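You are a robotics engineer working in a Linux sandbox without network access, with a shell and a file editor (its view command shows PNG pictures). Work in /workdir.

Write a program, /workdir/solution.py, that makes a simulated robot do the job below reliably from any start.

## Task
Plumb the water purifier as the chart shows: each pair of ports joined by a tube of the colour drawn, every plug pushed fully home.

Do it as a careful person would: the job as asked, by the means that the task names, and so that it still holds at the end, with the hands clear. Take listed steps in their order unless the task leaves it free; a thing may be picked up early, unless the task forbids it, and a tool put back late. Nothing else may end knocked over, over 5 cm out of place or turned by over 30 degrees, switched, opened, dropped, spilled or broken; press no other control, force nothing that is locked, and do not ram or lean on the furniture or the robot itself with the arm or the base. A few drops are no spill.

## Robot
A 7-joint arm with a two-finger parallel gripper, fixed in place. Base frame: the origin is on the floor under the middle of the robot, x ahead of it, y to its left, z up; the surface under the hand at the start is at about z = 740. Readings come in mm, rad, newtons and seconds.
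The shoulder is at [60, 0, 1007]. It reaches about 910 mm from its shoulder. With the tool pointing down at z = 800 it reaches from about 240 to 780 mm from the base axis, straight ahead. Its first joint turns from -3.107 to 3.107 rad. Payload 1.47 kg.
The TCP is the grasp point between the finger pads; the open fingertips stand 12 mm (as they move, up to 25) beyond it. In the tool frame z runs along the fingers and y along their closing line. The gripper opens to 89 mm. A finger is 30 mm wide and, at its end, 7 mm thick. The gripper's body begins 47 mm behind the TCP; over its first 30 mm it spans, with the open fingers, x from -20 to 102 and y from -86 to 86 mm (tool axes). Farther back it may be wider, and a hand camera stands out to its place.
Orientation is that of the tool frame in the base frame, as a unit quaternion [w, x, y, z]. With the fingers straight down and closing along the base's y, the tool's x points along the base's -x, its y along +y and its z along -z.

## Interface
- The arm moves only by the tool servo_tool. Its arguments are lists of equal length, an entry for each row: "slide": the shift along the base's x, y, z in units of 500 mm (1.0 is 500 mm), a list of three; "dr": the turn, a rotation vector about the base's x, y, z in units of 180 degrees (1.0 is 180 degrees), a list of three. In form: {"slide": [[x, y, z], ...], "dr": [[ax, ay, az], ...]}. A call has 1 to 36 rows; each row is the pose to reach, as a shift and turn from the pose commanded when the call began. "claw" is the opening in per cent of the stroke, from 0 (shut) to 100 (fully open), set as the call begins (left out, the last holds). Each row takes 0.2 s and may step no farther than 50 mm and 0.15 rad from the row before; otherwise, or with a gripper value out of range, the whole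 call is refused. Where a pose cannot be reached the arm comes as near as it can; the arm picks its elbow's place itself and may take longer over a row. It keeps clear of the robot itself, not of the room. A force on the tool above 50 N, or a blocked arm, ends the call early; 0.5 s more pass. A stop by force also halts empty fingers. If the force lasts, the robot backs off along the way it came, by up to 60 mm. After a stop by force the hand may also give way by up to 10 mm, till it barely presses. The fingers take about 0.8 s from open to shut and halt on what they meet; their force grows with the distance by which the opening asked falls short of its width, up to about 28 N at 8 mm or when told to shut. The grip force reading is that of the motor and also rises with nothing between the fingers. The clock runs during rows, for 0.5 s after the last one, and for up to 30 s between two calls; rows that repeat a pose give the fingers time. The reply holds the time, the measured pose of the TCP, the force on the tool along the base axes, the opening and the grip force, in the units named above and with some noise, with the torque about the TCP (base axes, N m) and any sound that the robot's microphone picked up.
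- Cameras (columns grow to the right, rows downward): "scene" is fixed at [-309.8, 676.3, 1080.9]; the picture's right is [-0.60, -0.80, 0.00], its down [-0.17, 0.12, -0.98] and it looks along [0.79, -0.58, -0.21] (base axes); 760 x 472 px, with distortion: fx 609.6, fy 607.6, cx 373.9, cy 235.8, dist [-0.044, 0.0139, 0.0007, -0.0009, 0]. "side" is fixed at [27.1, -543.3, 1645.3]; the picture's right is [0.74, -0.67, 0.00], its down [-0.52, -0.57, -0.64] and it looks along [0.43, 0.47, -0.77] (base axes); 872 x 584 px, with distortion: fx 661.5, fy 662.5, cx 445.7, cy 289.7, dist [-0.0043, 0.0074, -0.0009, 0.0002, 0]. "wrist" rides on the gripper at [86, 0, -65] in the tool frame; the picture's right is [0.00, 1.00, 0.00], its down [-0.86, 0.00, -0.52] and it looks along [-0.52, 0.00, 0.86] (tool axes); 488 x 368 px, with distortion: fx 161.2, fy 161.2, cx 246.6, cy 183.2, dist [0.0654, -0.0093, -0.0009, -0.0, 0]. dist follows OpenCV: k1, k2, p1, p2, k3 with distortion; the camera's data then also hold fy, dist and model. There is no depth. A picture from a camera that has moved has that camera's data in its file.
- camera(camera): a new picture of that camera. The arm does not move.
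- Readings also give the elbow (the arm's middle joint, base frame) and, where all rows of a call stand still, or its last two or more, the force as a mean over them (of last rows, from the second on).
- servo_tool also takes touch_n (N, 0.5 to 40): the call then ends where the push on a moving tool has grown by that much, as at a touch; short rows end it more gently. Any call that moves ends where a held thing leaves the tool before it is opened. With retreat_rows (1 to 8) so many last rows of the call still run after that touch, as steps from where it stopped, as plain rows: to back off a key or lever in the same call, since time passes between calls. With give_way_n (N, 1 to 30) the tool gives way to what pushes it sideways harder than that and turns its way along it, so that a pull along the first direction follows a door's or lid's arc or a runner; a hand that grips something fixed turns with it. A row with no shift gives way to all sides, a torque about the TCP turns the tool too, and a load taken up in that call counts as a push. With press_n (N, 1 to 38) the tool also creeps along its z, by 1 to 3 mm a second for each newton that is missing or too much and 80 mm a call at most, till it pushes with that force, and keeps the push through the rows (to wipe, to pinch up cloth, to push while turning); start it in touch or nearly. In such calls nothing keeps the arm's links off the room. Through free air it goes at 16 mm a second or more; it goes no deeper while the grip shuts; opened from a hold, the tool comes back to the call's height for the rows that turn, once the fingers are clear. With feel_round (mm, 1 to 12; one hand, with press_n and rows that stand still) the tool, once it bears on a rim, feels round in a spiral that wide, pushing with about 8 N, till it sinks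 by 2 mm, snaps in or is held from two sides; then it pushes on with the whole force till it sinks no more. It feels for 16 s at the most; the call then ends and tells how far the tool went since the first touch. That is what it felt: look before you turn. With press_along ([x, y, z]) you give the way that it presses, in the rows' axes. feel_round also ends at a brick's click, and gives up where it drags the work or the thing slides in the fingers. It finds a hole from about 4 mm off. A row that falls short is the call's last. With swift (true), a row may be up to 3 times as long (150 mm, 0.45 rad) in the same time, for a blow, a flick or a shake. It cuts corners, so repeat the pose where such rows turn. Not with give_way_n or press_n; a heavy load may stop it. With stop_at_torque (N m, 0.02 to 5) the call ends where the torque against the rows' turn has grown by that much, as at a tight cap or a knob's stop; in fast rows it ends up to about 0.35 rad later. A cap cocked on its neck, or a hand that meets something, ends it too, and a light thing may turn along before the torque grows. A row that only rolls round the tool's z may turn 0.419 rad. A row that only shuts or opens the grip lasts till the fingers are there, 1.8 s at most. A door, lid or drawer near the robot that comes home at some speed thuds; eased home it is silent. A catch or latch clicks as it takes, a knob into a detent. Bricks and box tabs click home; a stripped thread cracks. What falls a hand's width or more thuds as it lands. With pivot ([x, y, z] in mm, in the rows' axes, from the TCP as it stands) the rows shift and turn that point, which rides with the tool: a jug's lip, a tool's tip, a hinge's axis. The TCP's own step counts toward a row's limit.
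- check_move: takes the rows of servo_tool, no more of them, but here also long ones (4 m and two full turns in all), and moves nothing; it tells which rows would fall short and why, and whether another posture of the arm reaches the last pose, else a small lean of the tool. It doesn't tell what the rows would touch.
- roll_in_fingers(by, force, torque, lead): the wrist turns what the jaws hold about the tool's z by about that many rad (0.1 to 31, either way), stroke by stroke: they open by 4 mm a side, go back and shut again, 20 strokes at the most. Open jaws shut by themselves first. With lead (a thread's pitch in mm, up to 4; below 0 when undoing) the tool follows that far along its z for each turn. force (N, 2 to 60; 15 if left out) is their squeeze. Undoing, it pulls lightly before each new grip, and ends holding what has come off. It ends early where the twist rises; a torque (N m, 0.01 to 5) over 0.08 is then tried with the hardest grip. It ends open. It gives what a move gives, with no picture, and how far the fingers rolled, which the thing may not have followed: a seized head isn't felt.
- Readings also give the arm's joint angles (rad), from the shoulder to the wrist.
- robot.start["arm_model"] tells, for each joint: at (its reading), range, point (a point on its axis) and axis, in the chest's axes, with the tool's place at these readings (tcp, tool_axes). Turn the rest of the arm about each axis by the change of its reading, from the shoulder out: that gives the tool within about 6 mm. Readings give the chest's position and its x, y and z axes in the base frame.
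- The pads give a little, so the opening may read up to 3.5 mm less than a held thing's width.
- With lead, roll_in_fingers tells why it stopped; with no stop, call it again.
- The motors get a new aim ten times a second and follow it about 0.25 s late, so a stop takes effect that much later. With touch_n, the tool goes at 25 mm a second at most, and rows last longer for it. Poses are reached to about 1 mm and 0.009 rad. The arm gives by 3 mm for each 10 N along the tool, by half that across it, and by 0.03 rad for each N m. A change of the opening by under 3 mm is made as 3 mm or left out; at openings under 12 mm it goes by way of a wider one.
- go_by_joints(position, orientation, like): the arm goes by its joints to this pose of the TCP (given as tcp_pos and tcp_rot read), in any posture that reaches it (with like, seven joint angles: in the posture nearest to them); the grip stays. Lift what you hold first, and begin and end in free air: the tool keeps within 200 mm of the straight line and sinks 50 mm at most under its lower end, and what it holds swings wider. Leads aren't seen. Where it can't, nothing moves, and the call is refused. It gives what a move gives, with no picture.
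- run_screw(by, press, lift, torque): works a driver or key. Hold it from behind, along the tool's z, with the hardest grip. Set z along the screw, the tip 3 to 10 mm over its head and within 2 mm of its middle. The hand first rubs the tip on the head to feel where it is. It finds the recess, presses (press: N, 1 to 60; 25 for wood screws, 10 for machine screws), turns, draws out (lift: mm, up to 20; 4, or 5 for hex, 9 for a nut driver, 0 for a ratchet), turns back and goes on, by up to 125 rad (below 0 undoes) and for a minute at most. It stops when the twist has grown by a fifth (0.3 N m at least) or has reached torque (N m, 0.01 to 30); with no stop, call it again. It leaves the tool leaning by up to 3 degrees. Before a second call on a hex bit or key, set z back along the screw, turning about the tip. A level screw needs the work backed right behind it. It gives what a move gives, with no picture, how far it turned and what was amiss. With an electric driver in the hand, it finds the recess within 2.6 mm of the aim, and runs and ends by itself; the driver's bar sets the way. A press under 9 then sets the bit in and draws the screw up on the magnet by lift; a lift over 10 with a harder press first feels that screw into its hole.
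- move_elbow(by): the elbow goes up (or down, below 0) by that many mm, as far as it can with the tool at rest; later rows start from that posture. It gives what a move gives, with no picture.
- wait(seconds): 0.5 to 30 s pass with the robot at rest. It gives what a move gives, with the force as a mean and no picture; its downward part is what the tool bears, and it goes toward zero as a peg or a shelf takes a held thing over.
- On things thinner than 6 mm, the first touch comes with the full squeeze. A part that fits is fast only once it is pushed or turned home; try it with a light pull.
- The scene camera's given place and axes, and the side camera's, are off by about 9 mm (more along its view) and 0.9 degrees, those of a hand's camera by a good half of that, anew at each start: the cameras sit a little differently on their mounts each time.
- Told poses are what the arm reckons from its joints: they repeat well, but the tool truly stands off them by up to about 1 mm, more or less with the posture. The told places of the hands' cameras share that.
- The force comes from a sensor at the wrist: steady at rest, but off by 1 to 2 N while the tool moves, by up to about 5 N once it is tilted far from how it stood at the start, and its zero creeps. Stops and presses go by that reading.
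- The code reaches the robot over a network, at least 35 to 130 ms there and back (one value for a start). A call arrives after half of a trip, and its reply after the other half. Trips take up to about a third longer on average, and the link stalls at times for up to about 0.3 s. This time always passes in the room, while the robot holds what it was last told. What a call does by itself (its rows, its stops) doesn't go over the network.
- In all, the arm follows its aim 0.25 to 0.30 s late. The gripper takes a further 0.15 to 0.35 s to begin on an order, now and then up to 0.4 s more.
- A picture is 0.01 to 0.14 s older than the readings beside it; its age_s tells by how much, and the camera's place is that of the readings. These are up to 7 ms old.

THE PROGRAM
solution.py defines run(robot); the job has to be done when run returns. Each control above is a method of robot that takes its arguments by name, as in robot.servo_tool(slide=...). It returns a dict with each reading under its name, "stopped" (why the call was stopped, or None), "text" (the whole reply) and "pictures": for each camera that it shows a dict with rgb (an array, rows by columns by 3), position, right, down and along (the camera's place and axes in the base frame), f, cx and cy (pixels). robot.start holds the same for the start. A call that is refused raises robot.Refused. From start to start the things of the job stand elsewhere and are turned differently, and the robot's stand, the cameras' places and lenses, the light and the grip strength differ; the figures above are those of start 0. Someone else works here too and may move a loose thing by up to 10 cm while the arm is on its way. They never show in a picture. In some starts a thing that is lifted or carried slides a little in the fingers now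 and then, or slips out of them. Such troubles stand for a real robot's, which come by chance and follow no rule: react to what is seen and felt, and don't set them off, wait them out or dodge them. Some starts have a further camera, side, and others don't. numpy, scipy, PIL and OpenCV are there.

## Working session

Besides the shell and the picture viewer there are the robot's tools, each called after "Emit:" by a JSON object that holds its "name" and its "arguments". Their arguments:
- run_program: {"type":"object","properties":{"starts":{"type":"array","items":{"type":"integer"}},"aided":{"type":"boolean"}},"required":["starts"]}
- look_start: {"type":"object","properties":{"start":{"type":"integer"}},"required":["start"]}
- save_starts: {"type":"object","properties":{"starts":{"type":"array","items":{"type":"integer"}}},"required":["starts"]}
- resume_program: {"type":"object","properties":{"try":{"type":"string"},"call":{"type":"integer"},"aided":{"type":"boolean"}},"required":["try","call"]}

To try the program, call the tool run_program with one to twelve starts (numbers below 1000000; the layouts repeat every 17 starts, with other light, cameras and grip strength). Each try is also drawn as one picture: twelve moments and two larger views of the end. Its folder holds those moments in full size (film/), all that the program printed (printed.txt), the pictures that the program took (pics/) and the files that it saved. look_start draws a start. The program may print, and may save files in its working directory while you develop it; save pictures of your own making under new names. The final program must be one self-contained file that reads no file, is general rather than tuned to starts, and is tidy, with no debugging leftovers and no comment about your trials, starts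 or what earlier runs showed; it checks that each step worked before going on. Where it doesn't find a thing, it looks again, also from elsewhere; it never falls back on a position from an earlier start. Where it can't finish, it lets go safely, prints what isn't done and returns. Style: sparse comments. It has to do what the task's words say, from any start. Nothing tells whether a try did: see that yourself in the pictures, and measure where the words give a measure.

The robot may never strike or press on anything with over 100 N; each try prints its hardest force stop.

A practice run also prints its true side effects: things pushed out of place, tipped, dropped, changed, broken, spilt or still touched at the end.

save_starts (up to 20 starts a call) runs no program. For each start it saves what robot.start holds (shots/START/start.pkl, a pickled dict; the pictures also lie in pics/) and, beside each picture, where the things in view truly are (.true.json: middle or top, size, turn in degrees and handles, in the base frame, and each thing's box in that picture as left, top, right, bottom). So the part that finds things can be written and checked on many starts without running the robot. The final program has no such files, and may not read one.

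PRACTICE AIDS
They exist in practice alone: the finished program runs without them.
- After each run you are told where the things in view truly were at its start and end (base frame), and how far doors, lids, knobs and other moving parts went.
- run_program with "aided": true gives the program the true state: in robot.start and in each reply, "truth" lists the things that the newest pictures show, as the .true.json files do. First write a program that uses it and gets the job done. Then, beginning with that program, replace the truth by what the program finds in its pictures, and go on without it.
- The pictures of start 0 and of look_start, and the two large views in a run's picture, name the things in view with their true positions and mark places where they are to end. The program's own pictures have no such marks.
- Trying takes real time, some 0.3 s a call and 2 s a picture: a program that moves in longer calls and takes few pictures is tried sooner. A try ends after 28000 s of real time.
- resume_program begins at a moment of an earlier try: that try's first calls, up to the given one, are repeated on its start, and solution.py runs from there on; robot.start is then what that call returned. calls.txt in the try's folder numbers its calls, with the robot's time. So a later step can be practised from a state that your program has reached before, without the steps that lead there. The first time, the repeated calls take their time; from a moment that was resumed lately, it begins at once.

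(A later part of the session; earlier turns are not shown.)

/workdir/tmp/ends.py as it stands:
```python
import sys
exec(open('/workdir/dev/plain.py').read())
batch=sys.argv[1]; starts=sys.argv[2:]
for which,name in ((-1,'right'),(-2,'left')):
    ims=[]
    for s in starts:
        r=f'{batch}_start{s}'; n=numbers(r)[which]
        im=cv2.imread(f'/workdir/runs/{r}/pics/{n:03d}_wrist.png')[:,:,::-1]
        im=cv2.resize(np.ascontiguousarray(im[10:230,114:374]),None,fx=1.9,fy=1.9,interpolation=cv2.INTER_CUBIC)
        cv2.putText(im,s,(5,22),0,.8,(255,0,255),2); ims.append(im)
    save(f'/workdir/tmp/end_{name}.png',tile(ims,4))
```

Emit:
{"name": "run_program", "arguments": {"starts": [199,200,201,202,203,204,205,206,207,208,209,210]}}

```text
start 199: the program ran to its end; ended at 953 s after 583 calls; force stops 6, the hardest at 50 N; side effects: none; picture: runs/042_start199/film.png
truly, at the start (base frame, mm): red tube middle [535.0, 345.0, 745.0]; red tube plug middle [411.0, 346.0, 747.0], turned -90.0 degrees; red tube plug middle [660.0, 345.0, 747.0], turned -90.0 degrees; white tube middle [555.0, -323.0, 748.0]; white tube plug middle [565.0, -199.0, 747.0], turned -97.0 degrees; white tube plug middle [537.0, -446.0, 747.0], turned 163.0 degrees; white tube middle [578.0, 415.0, 745.0]; white tube plug middle [454.0, 401.0, 747.0], turned -83.0 degrees; white tube plug middle [702.0, 429.0, 747.0], turned -84.0 degrees; white tube middle [508.0, 426.0, 745.0]; white tube plug middle [384.0, 411.0, 747.0], turned -83.0 degrees; white tube plug middle [631.0, 441.0, 747.0], turned -83.0 degrees; blue tube middle [636.0, -313.0, 751.0]; blue tube plug middle [619.0, -436.0, 747.0], turned -9.0 degrees; blue tube plug middle [653.0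, -190.0, 747.0], turned -7.0 degrees; blue tube middle [531.0, 554.0, 745.0]
truly, at the end (base frame, mm): red tube middle [464.0, 237.0, 879.0]; red tube plug middle [471.0, 203.0, 812.0], turned -36.0 degrees; red tube plug middle [453.0, 270.0, 812.0], turned 64.0 degrees; white tube middle [522.0, -43.0, 878.0]; white tube plug middle [487.0, -40.0, 812.0], turned -59.0 degrees; white tube plug middle [558.0, -35.0, 812.0], turned -174.0 degrees; white tube middle [531.0, 242.0, 879.0]; white tube plug middle [519.0, 275.0, 812.0], turned -150.0 degrees; white tube plug middle [541.0, 208.0, 812.0], turned -176.0 degrees; white tube middle [618.0, 247.0, 879.0]; white tube plug middle [623.0, 282.0, 812.0], turned -168.0 degrees; white tube plug middle [611.0, 213.0, 812.0], turned -177.0 degrees; blue tube middle [662.0, -35.0, 878.0]; blue tube plug middle [697.0, -26.0, 812.0], turned 151.0 degrees; blue tube plug middle [627.0, -31.0, 812.0], turned 26.0 degrees; blue tube middle [687.0, 253.0, 879.0]
retrying: the fingers closed to 0 mm

start 200: the program ran to its end; ended at 888 s after 612 calls; force stops 2, the hardest at 50 N; side effects: none; picture: runs/042_start200/film.png
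truly, at the start (base frame, mm): red tube middle [459.0, 279.0, 745.0]; red tube plug middle [334.0, 281.0, 747.0], turned -91.0 degrees; red tube plug middle [583.0, 277.0, 747.0], turned -91.0 degrees; white tube middle [437.0, -279.0, 745.0]; white tube plug middle [313.0, -287.0, 747.0], turned -87.0 degrees; white tube plug middle [561.0, -272.0, 747.0], turned -87.0 degrees; white tube middle [351.0, 301.0, 745.0]; white tube plug middle [231.0, 271.0, 747.0], turned -76.0 degrees; white tube plug middle [472.0, 332.0, 747.0], turned -76.0 degrees; white tube middle [475.0, 389.0, 745.0]; white tube plug middle [351.0, 390.0, 747.0], turned -91.0 degrees; white tube plug middle [600.0, 393.0, 747.0], turned -87.0 degrees; blue tube middle [480.0, -335.0, 745.0]; blue tube plug middle [356.0, -350.0, 747.0], turned -81.0 degrees; blue tube plug middle [604.0, -330.0, 747.0], turned -90.0 degrees; blue tube middle [508.0, 422.0, 745.0]
truly, at the end (base frame, mm): red tube middle [252.0, 140.0, 879.0]; red tube plug middle [245.0, 174.0, 812.0], turned -167.0 degrees; red tube plug middle [261.0, 107.0, 812.0], turned -158.0 degrees; white tube middle [305.0, -144.0, 877.0]; white tube plug middle [343.0, -133.0, 812.0], turned -175.0 degrees; white tube plug middle [273.0, -137.0, 812.0], turned -9.0 degrees; white tube middle [321.0, 145.0, 879.0]; white tube plug middle [311.0, 178.0, 812.0], turned -156.0 degrees; white tube plug middle [331.0, 110.0, 812.0], turned -170.0 degrees; white tube middle [406.0, 149.0, 879.0]; white tube plug middle [415.0, 183.0, 812.0], turned 136.0 degrees; white tube plug middle [401.0, 113.0, 812.0], turned -153.0 degrees; blue tube middle [447.0, -137.0, 878.0]; blue tube plug middle [483.0, -127.0, 812.0], turned 176.0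 degrees; blue tube plug middle [412.0, -130.0, 812.0], turned 4.0 degrees; blue tube middle [475.0, 152.0, 879.0]
retrying: the arm cannot follow the way to the port

start 201: the program ran to its end; ended at 1015 s after 693 calls; force stops 4, the hardest at 50 N; side effects: none; picture: runs/042_start201/film.png
truly, at the start (base frame, mm): red tube middle [649.0, 310.0, 745.0]; red tube plug middle [525.0, 304.0, 747.0], turned -85.0 degrees; red tube plug middle [774.0, 307.0, 747.0], turned -94.0 degrees; white tube middle [504.0, -234.0, 745.0]; white tube plug middle [379.0, -234.0, 747.0], turned -90.0 degrees; white tube plug middle [628.0, -234.0, 747.0], turned -90.0 degrees; white tube middle [544.0, 337.0, 745.0]; white tube plug middle [420.0, 328.0, 747.0], turned -84.0 degrees; white tube plug middle [669.0, 338.0, 747.0], turned -91.0 degrees; white tube middle [653.0, 407.0, 747.0]; white tube plug middle [529.0, 398.0, 747.0], turned -85.0 degrees; white tube plug middle [777.0, 416.0, 747.0], turned -86.0 degrees; blue tube middle [609.0, -261.0, 745.0]; blue tube plug middle [486.0, -280.0, 747.0], turned -81.0 degrees; blue tube plug middle [732.0, -241.0, 747.0], turned -81.0 degrees; blue tube middle [580.0, 405.0, 745.0]
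truly, at the end (base frame, mm): red tube middle [396.0, 199.0, 879.0]; red tube plug middle [388.0, 233.0, 812.0], turned -178.0 degrees; red tube plug middle [405.0, 165.0, 812.0], turned -153.0 degrees; white tube middle [454.0, -84.0, 878.0]; white tube plug middle [490.0, -74.0, 812.0], turned -178.0 degrees; white tube plug middle [420.0, -78.0, 812.0], turned 6.0 degrees; white tube middle [551.0, 208.0, 879.0]; white tube plug middle [557.0, 243.0, 812.0], turned 180.0 degrees; white tube plug middle [545.0, 174.0, 812.0], turned -178.0 degrees; white tube middle [465.0, 204.0, 879.0]; white tube plug middle [453.0, 237.0, 812.0], turned -151.0 degrees; white tube plug middle [475.0, 169.0, 812.0], turned -174.0 degrees; blue tube middle [594.0, -76.0, 877.0]; blue tube plug middle [630.0, -65.0, 812.0], turned -173.0 degrees; blue tube plug middle [559.0, -70.0, 812.0], turned 3.0 degrees; blue tube middle [619.0, 213.0, 879.0]
retrying: a move ended early: stopped in row 6: the held thing left the tool; the commanded pose is now the measured one

start 202: the program ran to its end; ended at 982 s after 669 calls; force stops 4, the hardest at 51 N; side effects: none; picture: runs/042_start202/film.png
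truly, at the start (base frame, mm): red tube middle [525.0, 320.0, 745.0]; red tube plug middle [401.0, 330.0, 747.0], turned -95.0 degrees; red tube plug middle [649.0, 309.0, 747.0], turned -95.0 degrees; white tube middle [469.0, -226.0, 745.0]; white tube plug middle [345.0, -222.0, 747.0], turned -92.0 degrees; white tube plug middle [594.0, -230.0, 747.0], turned -92.0 degrees; white tube middle [455.0, 347.0, 745.0]; white tube plug middle [331.0, 353.0, 747.0], turned -93.0 degrees; white tube plug middle [580.0, 341.0, 747.0], turned -93.0 degrees; white tube middle [598.0, 371.0, 745.0]; white tube plug middle [475.0, 386.0, 747.0], turned -97.0 degrees; white tube plug middle [722.0, 356.0, 747.0], turned -97.0 degrees; blue tube middle [641.0, -287.0, 745.0]; blue tube plug middle [518.0, -265.0, 747.0], turned -100.0 degrees; blue tube plug middle [763.0, -308.0, 747.0], turned -100.0 degrees; blue tube middle [529.0, 472.0, 745.0]
truly, at the end (base frame, mm): red tube middle [367.0, 194.0, 879.0]; red tube plug middle [361.0, 228.0, 812.0], turned -166.0 degrees; red tube plug middle [372.0, 159.0, 812.0], turned -178.0 degrees; white tube middle [395.0, -95.0, 878.0]; white tube plug middle [432.0, -88.0, 812.0], turned -178.0 degrees; white tube plug middle [361.0, -85.0, 812.0], turned -4.0 degrees; white tube middle [521.0, 187.0, 879.0]; white tube plug middle [531.0, 221.0, 812.0], turned 156.0 degrees; white tube plug middle [512.0, 153.0, 812.0], turned -157.0 degrees; white tube middle [434.0, 191.0, 879.0]; white tube plug middle [427.0, 225.0, 812.0], turned -176.0 degrees; white tube plug middle [442.0, 156.0, 812.0], turned -176.0 degrees; blue tube middle [535.0, -99.0, 878.0]; blue tube plug middle [572.0, -93.0, 812.0], turned 166.0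 degrees; blue tube plug middle [501.0, -91.0, 812.0], turned 0.0 degrees; blue tube middle [590.0, 184.0, 879.0]
retrying: a move ended early: stopped in row 9: the held thing left the tool; the commanded pose is now the measured one

start 203: the program ran to its end; ended at 943 s after 616 calls; force stops 4, the hardest at 50 N; side effects: none; picture: runs/042_start203/film.png
truly, at the start (base frame, mm): red tube middle [551.0, 280.0, 745.0]; red tube plug middle [427.0, 277.0, 747.0], turned -88.0 degrees; red tube plug middle [676.0, 283.0, 747.0], turned -89.0 degrees; white tube middle [572.0, -264.0, 745.0]; white tube plug middle [447.0, -265.0, 747.0], turned -90.0 degrees; white tube plug middle [696.0, -264.0, 747.0], turned -90.0 degrees; white tube middle [610.0, 318.0, 745.0]; white tube plug middle [485.0, 314.0, 747.0], turned -88.0 degrees; white tube plug middle [734.0, 323.0, 747.0], turned -88.0 degrees; white tube middle [542.0, 331.0, 745.0]; white tube plug middle [418.0, 331.0, 747.0], turned -90.0 degrees; white tube plug middle [667.0, 330.0, 747.0], turned -90.0 degrees; blue tube middle [598.0, -301.0, 745.0]; blue tube plug middle [474.0, -305.0, 747.0], turned -88.0 degrees; blue tube plug middle [723.0, -297.0, 747.0], turned -88.0 degrees; blue tube middle [558.0, 439.0, 745.0]
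truly, at the end (base frame, mm): red tube middle [455.0, 153.0, 879.0]; red tube plug middle [446.0, 186.0, 812.0], turned -156.0 degrees; red tube plug middle [463.0, 119.0, 812.0], turned -173.0 degrees; white tube middle [514.0, -130.0, 877.0]; white tube plug middle [551.0, -119.0, 812.0], turned -129.0 degrees; white tube plug middle [480.0, -125.0, 812.0], turned -61.0 degrees; white tube middle [523.0, 157.0, 879.0]; white tube plug middle [511.0, 191.0, 812.0], turned -152.0 degrees; white tube plug middle [533.0, 123.0, 812.0], turned -169.0 degrees; white tube middle [609.0, 164.0, 879.0]; white tube plug middle [615.0, 198.0, 812.0], turned 179.0 degrees; white tube plug middle [603.0, 128.0, 812.0], turned -174.0 degrees; blue tube middle [656.0, -120.0, 877.0]; blue tube plug middle [690.0, -109.0, 812.0], turned -173.0 degrees; blue tube plug middle [620.0, -115.0, 812.0], turned 3.0 degrees; blue tube middle [677.0, 168.0, 879.0]
retrying: a move ended early: stopped in row 23: the held thing left the tool; the commanded pose is now the measured one

start 204: the program ran to its end; ended at 1116 s after 747 calls; force stops 5, the hardest at 51 N; side effects: none; picture: runs/042_start204/film.png
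truly, at the start (base frame, mm): red tube middle [455.0, 270.0, 745.0]; red tube plug middle [331.0, 270.0, 747.0], turned -90.0 degrees; red tube plug middle [579.0, 270.0, 747.0], turned -90.0 degrees; white tube middle [443.0, -273.0, 749.0]; white tube plug middle [320.0, -291.0, 747.0], turned 99.0 degrees; white tube plug middle [564.0, -245.0, 747.0], turned 85.0 degrees; white tube middle [524.0, 342.0, 745.0]; white tube plug middle [401.0, 321.0, 747.0], turned -81.0 degrees; white tube plug middle [647.0, 364.0, 747.0], turned -80.0 degrees; white tube middle [409.0, 348.0, 747.0]; white tube plug middle [288.0, 317.0, 747.0], turned -76.0 degrees; white tube plug middle [529.0, 381.0, 747.0], turned -74.0 degrees; blue tube middle [449.0, -329.0, 745.0]; blue tube plug middle [324.0, -334.0, 747.0], turned -88.0 degrees; blue tube plug middle [573.0, -325.0, 747.0], turned -88.0 degrees; blue tube middle [478.0, 371.0, 746.0]
truly, at the end (base frame, mm): red tube middle [333.0, 171.0, 879.0]; red tube plug middle [327.0, 205.0, 812.0], turned -164.0 degrees; red tube plug middle [339.0, 136.0, 812.0], turned -174.0 degrees; white tube middle [369.0, -116.0, 878.0]; white tube plug middle [334.0, -108.0, 812.0], turned 142.0 degrees; white tube plug middle [405.0, -109.0, 812.0], turned 42.0 degrees; white tube middle [489.0, 169.0, 879.0]; white tube plug middle [497.0, 202.0, 812.0], turned -159.0 degrees; white tube plug middle [479.0, 134.0, 812.0], turned 176.0 degrees; white tube middle [400.0, 170.0, 879.0]; white tube plug middle [393.0, 204.0, 812.0], turned 170.0 degrees; white tube plug middle [409.0, 135.0, 812.0], turned -168.0 degrees; blue tube middle [509.0, -119.0, 878.0]; blue tube plug middle [545.0, -111.0, 812.0], turned 179.0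 degrees; blue tube plug middle [474.0, -110.0, 812.0], turned 0.0 degrees; blue tube middle [555.0, 167.0, 879.0]

start 205: the program ran to its end; ended at 995 s after 705 calls; force stops 4, the hardest at 50 N; side effects: none; picture: runs/042_start205/film.png
truly, at the start (base frame, mm): red tube middle [472.0, 391.0, 748.0]; red tube plug middle [358.0, 342.0, 752.0], turned -65.0 degrees; red tube plug middle [579.0, 454.0, 747.0], turned -58.0 degrees; white tube middle [415.0, -153.0, 745.0]; white tube plug middle [290.0, -151.0, 747.0], turned -91.0 degrees; white tube plug middle [539.0, -155.0, 747.0], turned -91.0 degrees; white tube middle [413.0, 379.0, 745.0]; white tube plug middle [290.0, 394.0, 747.0], turned -95.0 degrees; white tube plug middle [535.0, 355.0, 747.0], turned -103.0 degrees; white tube middle [375.0, 477.0, 745.0]; white tube plug middle [251.0, 479.0, 747.0], turned -91.0 degrees; white tube plug middle [500.0, 475.0, 747.0], turned -91.0 degrees; blue tube middle [539.0, -270.0, 752.0]; blue tube plug middle [429.0, -327.0, 747.0], turned 177.0 degrees; blue tube plug middle [647.0, -208.0, 747.0], turned 49.0 degrees; blue tube middle [497.0, 537.0, 745.0]
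truly, at the end (base frame, mm): red tube middle [274.0, 273.0, 879.0]; red tube plug middle [273.0, 308.0, 812.0], turned 104.0 degrees; red tube plug middle [280.0, 239.0, 812.0], turned -97.0 degrees; white tube middle [295.0, -15.0, 878.0]; white tube plug middle [332.0, -10.0, 812.0], turned 176.0 degrees; white tube plug middle [261.0, -4.0, 812.0], turned -2.0 degrees; white tube middle [429.0, 262.0, 879.0]; white tube plug middle [442.0, 295.0, 812.0], turned 138.0 degrees; white tube plug middle [420.0, 228.0, 812.0], turned -136.0 degrees; white tube middle [358.0, 271.0, 873.0]; white tube plug middle [338.0, 303.0, 812.0], turned -166.0 degrees; white tube plug middle [350.0, 233.0, 812.0], turned -179.0 degrees; blue tube middle [435.0, -25.0, 878.0]; blue tube plug middle [471.0, -20.0, 812.0], turned 128.0 degrees; blue tube plug middle [401.0, -15.0, 812.0], turned 39.0 degrees; blue tube middle [499.0, 257.0, 879.0]

start 206: the program ran to its end; ended at 826 s after 572 calls; force stops 4, the hardest at 50 N; side effects: none; picture: runs/042_start206/film.png
truly, at the start (base frame, mm): red tube middle [404.0, 420.0, 745.0]; red tube plug middle [280.0, 416.0, 747.0], turned -89.0 degrees; red tube plug middle [529.0, 423.0, 747.0], turned -89.0 degrees; white tube middle [411.0, -129.0, 745.0]; white tube plug middle [287.0, -123.0, 747.0], turned -93.0 degrees; white tube plug middle [536.0, -136.0, 747.0], turned -93.0 degrees; white tube middle [415.0, 472.0, 745.0]; white tube plug middle [291.0, 466.0, 747.0], turned -87.0 degrees; white tube plug middle [540.0, 477.0, 747.0], turned -87.0 degrees; white tube middle [483.0, 564.0, 748.0]; white tube plug middle [370.0, 616.0, 747.0], turned -117.0 degrees; white tube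 plug middle [598.0, 515.0, 747.0], turned -112.0 degrees; blue tube middle [444.0, -168.0, 745.0]; blue tube plug middle [319.0, -165.0, 747.0], turned -91.0 degrees; blue tube plug middle [568.0, -172.0, 747.0], turned -92.0 degrees; blue tube middle [430.0, 568.0, 745.0]
truly, at the end (base frame, mm): red tube middle [253.0, 284.0, 879.0]; red tube plug middle [243.0, 317.0, 812.0], turned -155.0 degrees; red tube plug middle [262.0, 249.0, 812.0], turned -172.0 degrees; white tube middle [316.0, 1.0, 878.0]; white tube plug middle [351.0, 12.0, 812.0], turned -177.0 degrees; white tube plug middle [281.0, 6.0, 812.0], turned 2.0 degrees; white tube middle [321.0, 289.0, 879.0]; white tube plug middle [309.0, 322.0, 812.0], turned -150.0 degrees; white tube plug middle [332.0, 255.0, 812.0], turned -172.0 degrees; white tube middle [405.0, 296.0, 879.0]; white tube plug middle [413.0, 330.0, 812.0], turned 134.0 degrees; white tube plug middle [401.0, 260.0, 812.0], turned -150.0 degrees; blue tube middle [455.0, 12.0, 878.0]; blue tube plug middle [491.0, 23.0, 812.0], turned 180.0 degrees; blue tube plug middle [420.0, 17.0, 812.0], turned 6.0 degrees; blue tube middle [474.0, 301.0, 879.0]

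start 207: the program ran to its end; ended at 907 s after 572 calls; force stops 3, the hardest at 50 N; side effects: none; picture: runs/042_start207/film.png
truly, at the start (base frame, mm): red tube middle [481.0, 220.0, 745.0]; red tube plug middle [357.0, 228.0, 747.0], turned -94.0 degrees; red tube plug middle [605.0, 211.0, 747.0], turned -94.0 degrees; white tube middle [544.0, -325.0, 745.0]; white tube plug middle [420.0, -336.0, 747.0], turned -85.0 degrees; white tube plug middle [668.0, -314.0, 747.0], turned -85.0 degrees; white tube middle [562.0, 229.0, 745.0]; white tube plug middle [438.0, 242.0, 747.0], turned -96.0 degrees; white tube plug middle [686.0, 216.0, 747.0], turned -96.0 degrees; white tube middle [485.0, 365.0, 747.0]; white tube plug middle [370.0, 319.0, 747.0], turned -68.0 degrees; white tube plug middle [598.0, 419.0, 747.0], turned -58.0 degrees; blue tube middle [618.0, -358.0, 745.0]; blue tube plug middle [494.0, -358.0, 747.0], turned -90.0 degrees; blue tube plug middle [743.0, -358.0, 747.0], turned -90.0 degrees; blue tube middle [592.0, 397.0, 745.0]
truly, at the end (base frame, mm): red tube middle [412.0, 107.0, 879.0]; red tube plug middle [419.0, 72.0, 812.0], turned 4.0 degrees; red tube plug middle [403.0, 140.0, 812.0], turned 29.0 degrees; white tube middle [462.0, -178.0, 878.0]; white tube plug middle [498.0, -169.0, 812.0], turned 172.0 degrees; white tube plug middle [427.0, -171.0, 812.0], turned 7.0 degrees; white tube middle [480.0, 110.0, 879.0]; white tube plug middle [469.0, 143.0, 812.0], turned -145.0 degrees; white tube plug middle [489.0, 75.0, 812.0], turned -179.0 degrees; white tube middle [567.0, 112.0, 879.0]; white tube plug middle [559.0, 77.0, 812.0], turned -39.0 degrees; white tube plug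 middle [574.0, 146.0, 812.0], turned 11.0 degrees; blue tube middle [602.0, -173.0, 877.0]; blue tube plug middle [638.0, -164.0, 812.0], turned -179.0 degrees; blue tube plug middle [567.0, -166.0, 812.0], turned 0.0 degrees; blue tube middle [634.0, 114.0, 879.0]

start 208: the program ran to its end; ended at 806 s after 538 calls; force stops 2, the hardest at 50 N; side effects: none; picture: runs/042_start208/film.png
truly, at the start (base frame, mm): red tube middle [533.0, 273.0, 745.0]; red tube plug middle [409.0, 280.0, 747.0], turned -93.0 degrees; red tube plug middle [657.0, 267.0, 747.0], turned -93.0 degrees; white tube middle [501.0, -278.0, 745.0]; white tube plug middle [376.0, -282.0, 747.0], turned -88.0 degrees; white tube plug middle [625.0, -275.0, 747.0], turned -88.0 degrees; white tube middle [465.0, 297.0, 745.0]; white tube plug middle [341.0, 301.0, 747.0], turned -92.0 degrees; white tube plug middle [590.0, 294.0, 747.0], turned -92.0 degrees; white tube middle [584.0, 331.0, 745.0]; white tube plug middle [459.0, 332.0, 747.0], turned -91.0 degrees; white tube plug middle [708.0, 329.0, 747.0], turned -91.0 degrees; blue tube middle [585.0, -369.0, 745.0]; blue tube plug middle [472.0, -421.0, 747.0], turned -65.0 degrees; blue tube plug middle [700.0, -321.0, 747.0], turned -68.0 degrees; blue tube middle [616.0, 414.0, 745.0]
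truly, at the end (base frame, mm): red tube middle [420.0, 175.0, 879.0]; red tube plug middle [415.0, 209.0, 812.0], turned -168.0 degrees; red tube plug middle [424.0, 140.0, 812.0], turned -179.0 degrees; white tube middle [440.0, -114.0, 878.0]; white tube plug middle [476.0, -108.0, 812.0], turned 169.0 degrees; white tube plug middle [406.0, -103.0, 812.0], turned 0.0 degrees; white tube middle [574.0, 164.0, 879.0]; white tube plug middle [585.0, 197.0, 812.0], turned 178.0 degrees; white tube plug middle [563.0, 130.0, 812.0], turned -178.0 degrees; white tube middle [488.0, 170.0, 879.0]; white tube plug middle [481.0, 205.0, 812.0], turned -158.0 degrees; white tube plug middle [493.0, 135.0, 812.0], turned -180.0 degrees; blue tube middle [579.0, -123.0, 878.0]; blue tube plug middle [616.0, -118.0, 812.0], turned -173.0 degrees; blue tube plug middle [546.0, -113.0, 812.0], turned -19.0 degrees; blue tube middle [642.0, 159.0, 879.0]

start 209: the program ran to its end; ended at 803 s after 517 calls; force stops 3, the hardest at 50 N; side effects: none; picture: runs/042_start209/film.png
truly, at the start (base frame, mm): red tube middle [512.0, 369.0, 745.0]; red tube plug middle [388.0, 378.0, 747.0], turned -94.0 degrees; red tube plug middle [636.0, 360.0, 747.0], turned -94.0 degrees; white tube middle [586.0, -170.0, 745.0]; white tube plug middle [462.0, -177.0, 747.0], turned -87.0 degrees; white tube plug middle [711.0, -163.0, 747.0], turned -87.0 degrees; white tube middle [517.0, 414.0, 745.0]; white tube plug middle [392.0, 410.0, 747.0], turned -88.0 degrees; white tube plug middle [641.0, 417.0, 747.0], turned -88.0 degrees; white tube middle [569.0, 461.0, 745.0]; white tube plug middle [444.0, 457.0, 747.0], turned -89.0 degrees; white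 tube plug middle [693.0, 463.0, 747.0], turned -89.0 degrees; blue tube middle [526.0, -209.0, 745.0]; blue tube plug middle [402.0, -216.0, 747.0], turned -87.0 degrees; blue tube plug middle [650.0, -201.0, 747.0], turned -87.0 degrees; blue tube middle [585.0, 509.0, 745.0]
truly, at the end (base frame, mm): red tube middle [371.0, 245.0, 879.0]; red tube plug middle [365.0, 279.0, 812.0], turned -168.0 degrees; red tube plug middle [377.0, 210.0, 812.0], turned -176.0 degrees; white tube middle [406.0, -43.0, 878.0]; white tube plug middle [443.0, -35.0, 812.0], turned -179.0 degrees; white tube plug middle [372.0, -34.0, 812.0], turned -7.0 degrees; white tube middle [438.0, 244.0, 879.0]; white tube plug middle [431.0, 277.0, 812.0], turned 170.0 degrees; white tube plug middle [447.0, 208.0, 812.0], turned -175.0 degrees; white tube middle [526.0, 242.0, 879.0]; white tube plug middle [535.0, 275.0, 812.0], turned 174.0 degrees; white tube plug middle [517.0, 207.0, 812.0], turned -177.0 degrees; blue tube middle [547.0, -45.0, 878.0]; blue tube plug middle [583.0, -38.0, 812.0], turned 175.0 degrees; blue tube plug middle [512.0, -37.0, 812.0], turned 1.0 degrees; blue tube middle [595.0, 240.0, 879.0]

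start 210: the program ran to its end; ended at 2032 s after 1364 calls; force stops 7, the hardest at 50 N; side effects: none; picture: runs/042_start210/film.png
truly, at the start (base frame, mm): red tube middle [442.0, 421.0, 745.0]; red tube plug middle [317.0, 429.0, 747.0], turned -94.0 degrees; red tube plug middle [566.0, 412.0, 747.0], turned -94.0 degrees; white tube middle [534.0, -117.0, 745.0]; white tube plug middle [413.0, -145.0, 747.0], turned -77.0 degrees; white tube plug middle [655.0, -87.0, 747.0], turned -76.0 degrees; white tube middle [435.0, 463.0, 745.0]; white tube plug middle [310.0, 467.0, 747.0], turned -92.0 degrees; white tube plug middle [559.0, 458.0, 747.0], turned -92.0 degrees; white tube middle [481.0, 517.0, 745.0]; white tube plug middle [357.0, 506.0, 747.0], turned -85.0 degrees; white tube plug middle [605.0, 528.0, 747.0], turned -85.0 degrees; blue tube middle [469.0, -91.0, 745.0]; blue tube plug middle [344.0, -91.0, 747.0], turned -90.0 degrees; blue tube plug middle [593.0, -90.0, 747.0], turned -89.0 degrees; blue tube middle [412.0, 607.0, 745.0]
truly, at the end (base frame, mm): red tube middle [345.0, 323.0, 879.0]; red tube plug middle [336.0, 355.0, 812.0], turned 86.0 degrees; red tube plug middle [347.0, 287.0, 812.0], turned -78.0 degrees; white tube middle [373.0, 34.0, 878.0]; white tube plug middle [410.0, 41.0, 812.0], turned 173.0 degrees; white tube plug middle [339.0, 43.0, 812.0], turned -3.0 degrees; white tube middle [497.0, 316.0, 879.0]; white tube plug middle [506.0, 350.0, 812.0], turned 176.0 degrees; white tube plug middle [487.0, 282.0, 812.0], turned 178.0 degrees; white tube middle [406.0, 342.0, 880.0]; white tube plug middle [390.0, 412.0, 824.0], turned -155.0 degrees; white tube plug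 middle [417.0, 285.0, 812.0], turned 180.0 degrees; blue tube middle [513.0, 29.0, 878.0]; blue tube plug middle [549.0, 36.0, 812.0], turned 178.0 degrees; blue tube plug middle [479.0, 38.0, 812.0], turned -3.0 degrees; blue tube middle [566.0, 314.0, 879.0]
retrying: the plug is not in its port
retrying: the free plug was not seen clearly
retrying: the free plug was not seen clearly
retrying: the free plug was not seen clearly
retrying: the free plug was not seen clearly
retrying: the tube's free end had swung out of reach
retrying: the plug did not go in
retrying: the plug did not go in
retrying: the tube's free end had swung out of reach
retrying: the free plug was not seen clearly
retrying: the tube's free end had swung out of reach
retrying: the tube's free end had swung out of reach
retrying: the tube's free end had swung out of reach
not done: the white tube from CARBON OUT to PUMP IN
```

```bash
cd /workdir && python tmp/ends.py 042 199 200 201 202 203 204 205 206 207 208 209 210 && cat tmp/pp.py && cat dev/plain.py | head -60
```

```text
import sys
exec(open('/workdir/dev/plain.py').read())
r=sys.argv[1]
for n in numbers(r):
    if int(sys.argv[2])<=n<=int(sys.argv[3]):
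        v=plain_view(r,n); h=bearing(v.tool[:,1])+np.pi/2
        print(n,np.round(v.tcp).astype(int).tolist(),round(wrap(h)/DEG),round(np.arctan2(v.tool[:,2]@level(h),-v.tool[2,2])/DEG),end=' | ')
# views of a run of the clean build, rebuilt from its saved pictures
exec(open('/workdir/dev/lib.py').read())
import json
_C=np.array([[0,1,0],[-.857,0,-.515],[-.515,0,.857]]).T
def plain_view(r,n,mount=np.zeros(6),w=0):
    d=json.load(open(f'/workdir/runs/{r}/pics/{n:03d}_wrist.json')); d['rgb']=cv2.imread(f'/workdir/runs/{r}/pics/{n:03d}_wrist.png')[:,:,::-1]
    s=pickle.load(open('/workdir/shots/0/start.pkl','rb')); p=s['pictures']['wrist']; R0=Rotation.from_quat(np.roll(s['tcp_rot'],-1)).as_matrix()
    C=R0.T@np.column_stack([p['right'],p['down'],p['along']]); c=R0.T@(np.array(p['position'])-s['tcp_pos'])
    R=np.column_stack([d['right'],d['down'],d['along']])@np.linalg.inv(C)
    return View(d,mount,np.array(d['position'])-R@c,R,w)
def numbers(r): return sorted(int(os.path.basename(f).split('_')[0]) for f in glob.glob(f'/workdir/runs/{r}/pics/*_wrist.json'))
def plain_survey(r):
    V=[plain_view(r,n) for n in numbers(r)[1:10]]
    holes=find_holes(V[0],np.array([490,30,807.]),330,480); count,plate=match_plate(holes)
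    plate,mount=adjust(V,plate,np.zeros(6)); return plate,mount,V
```

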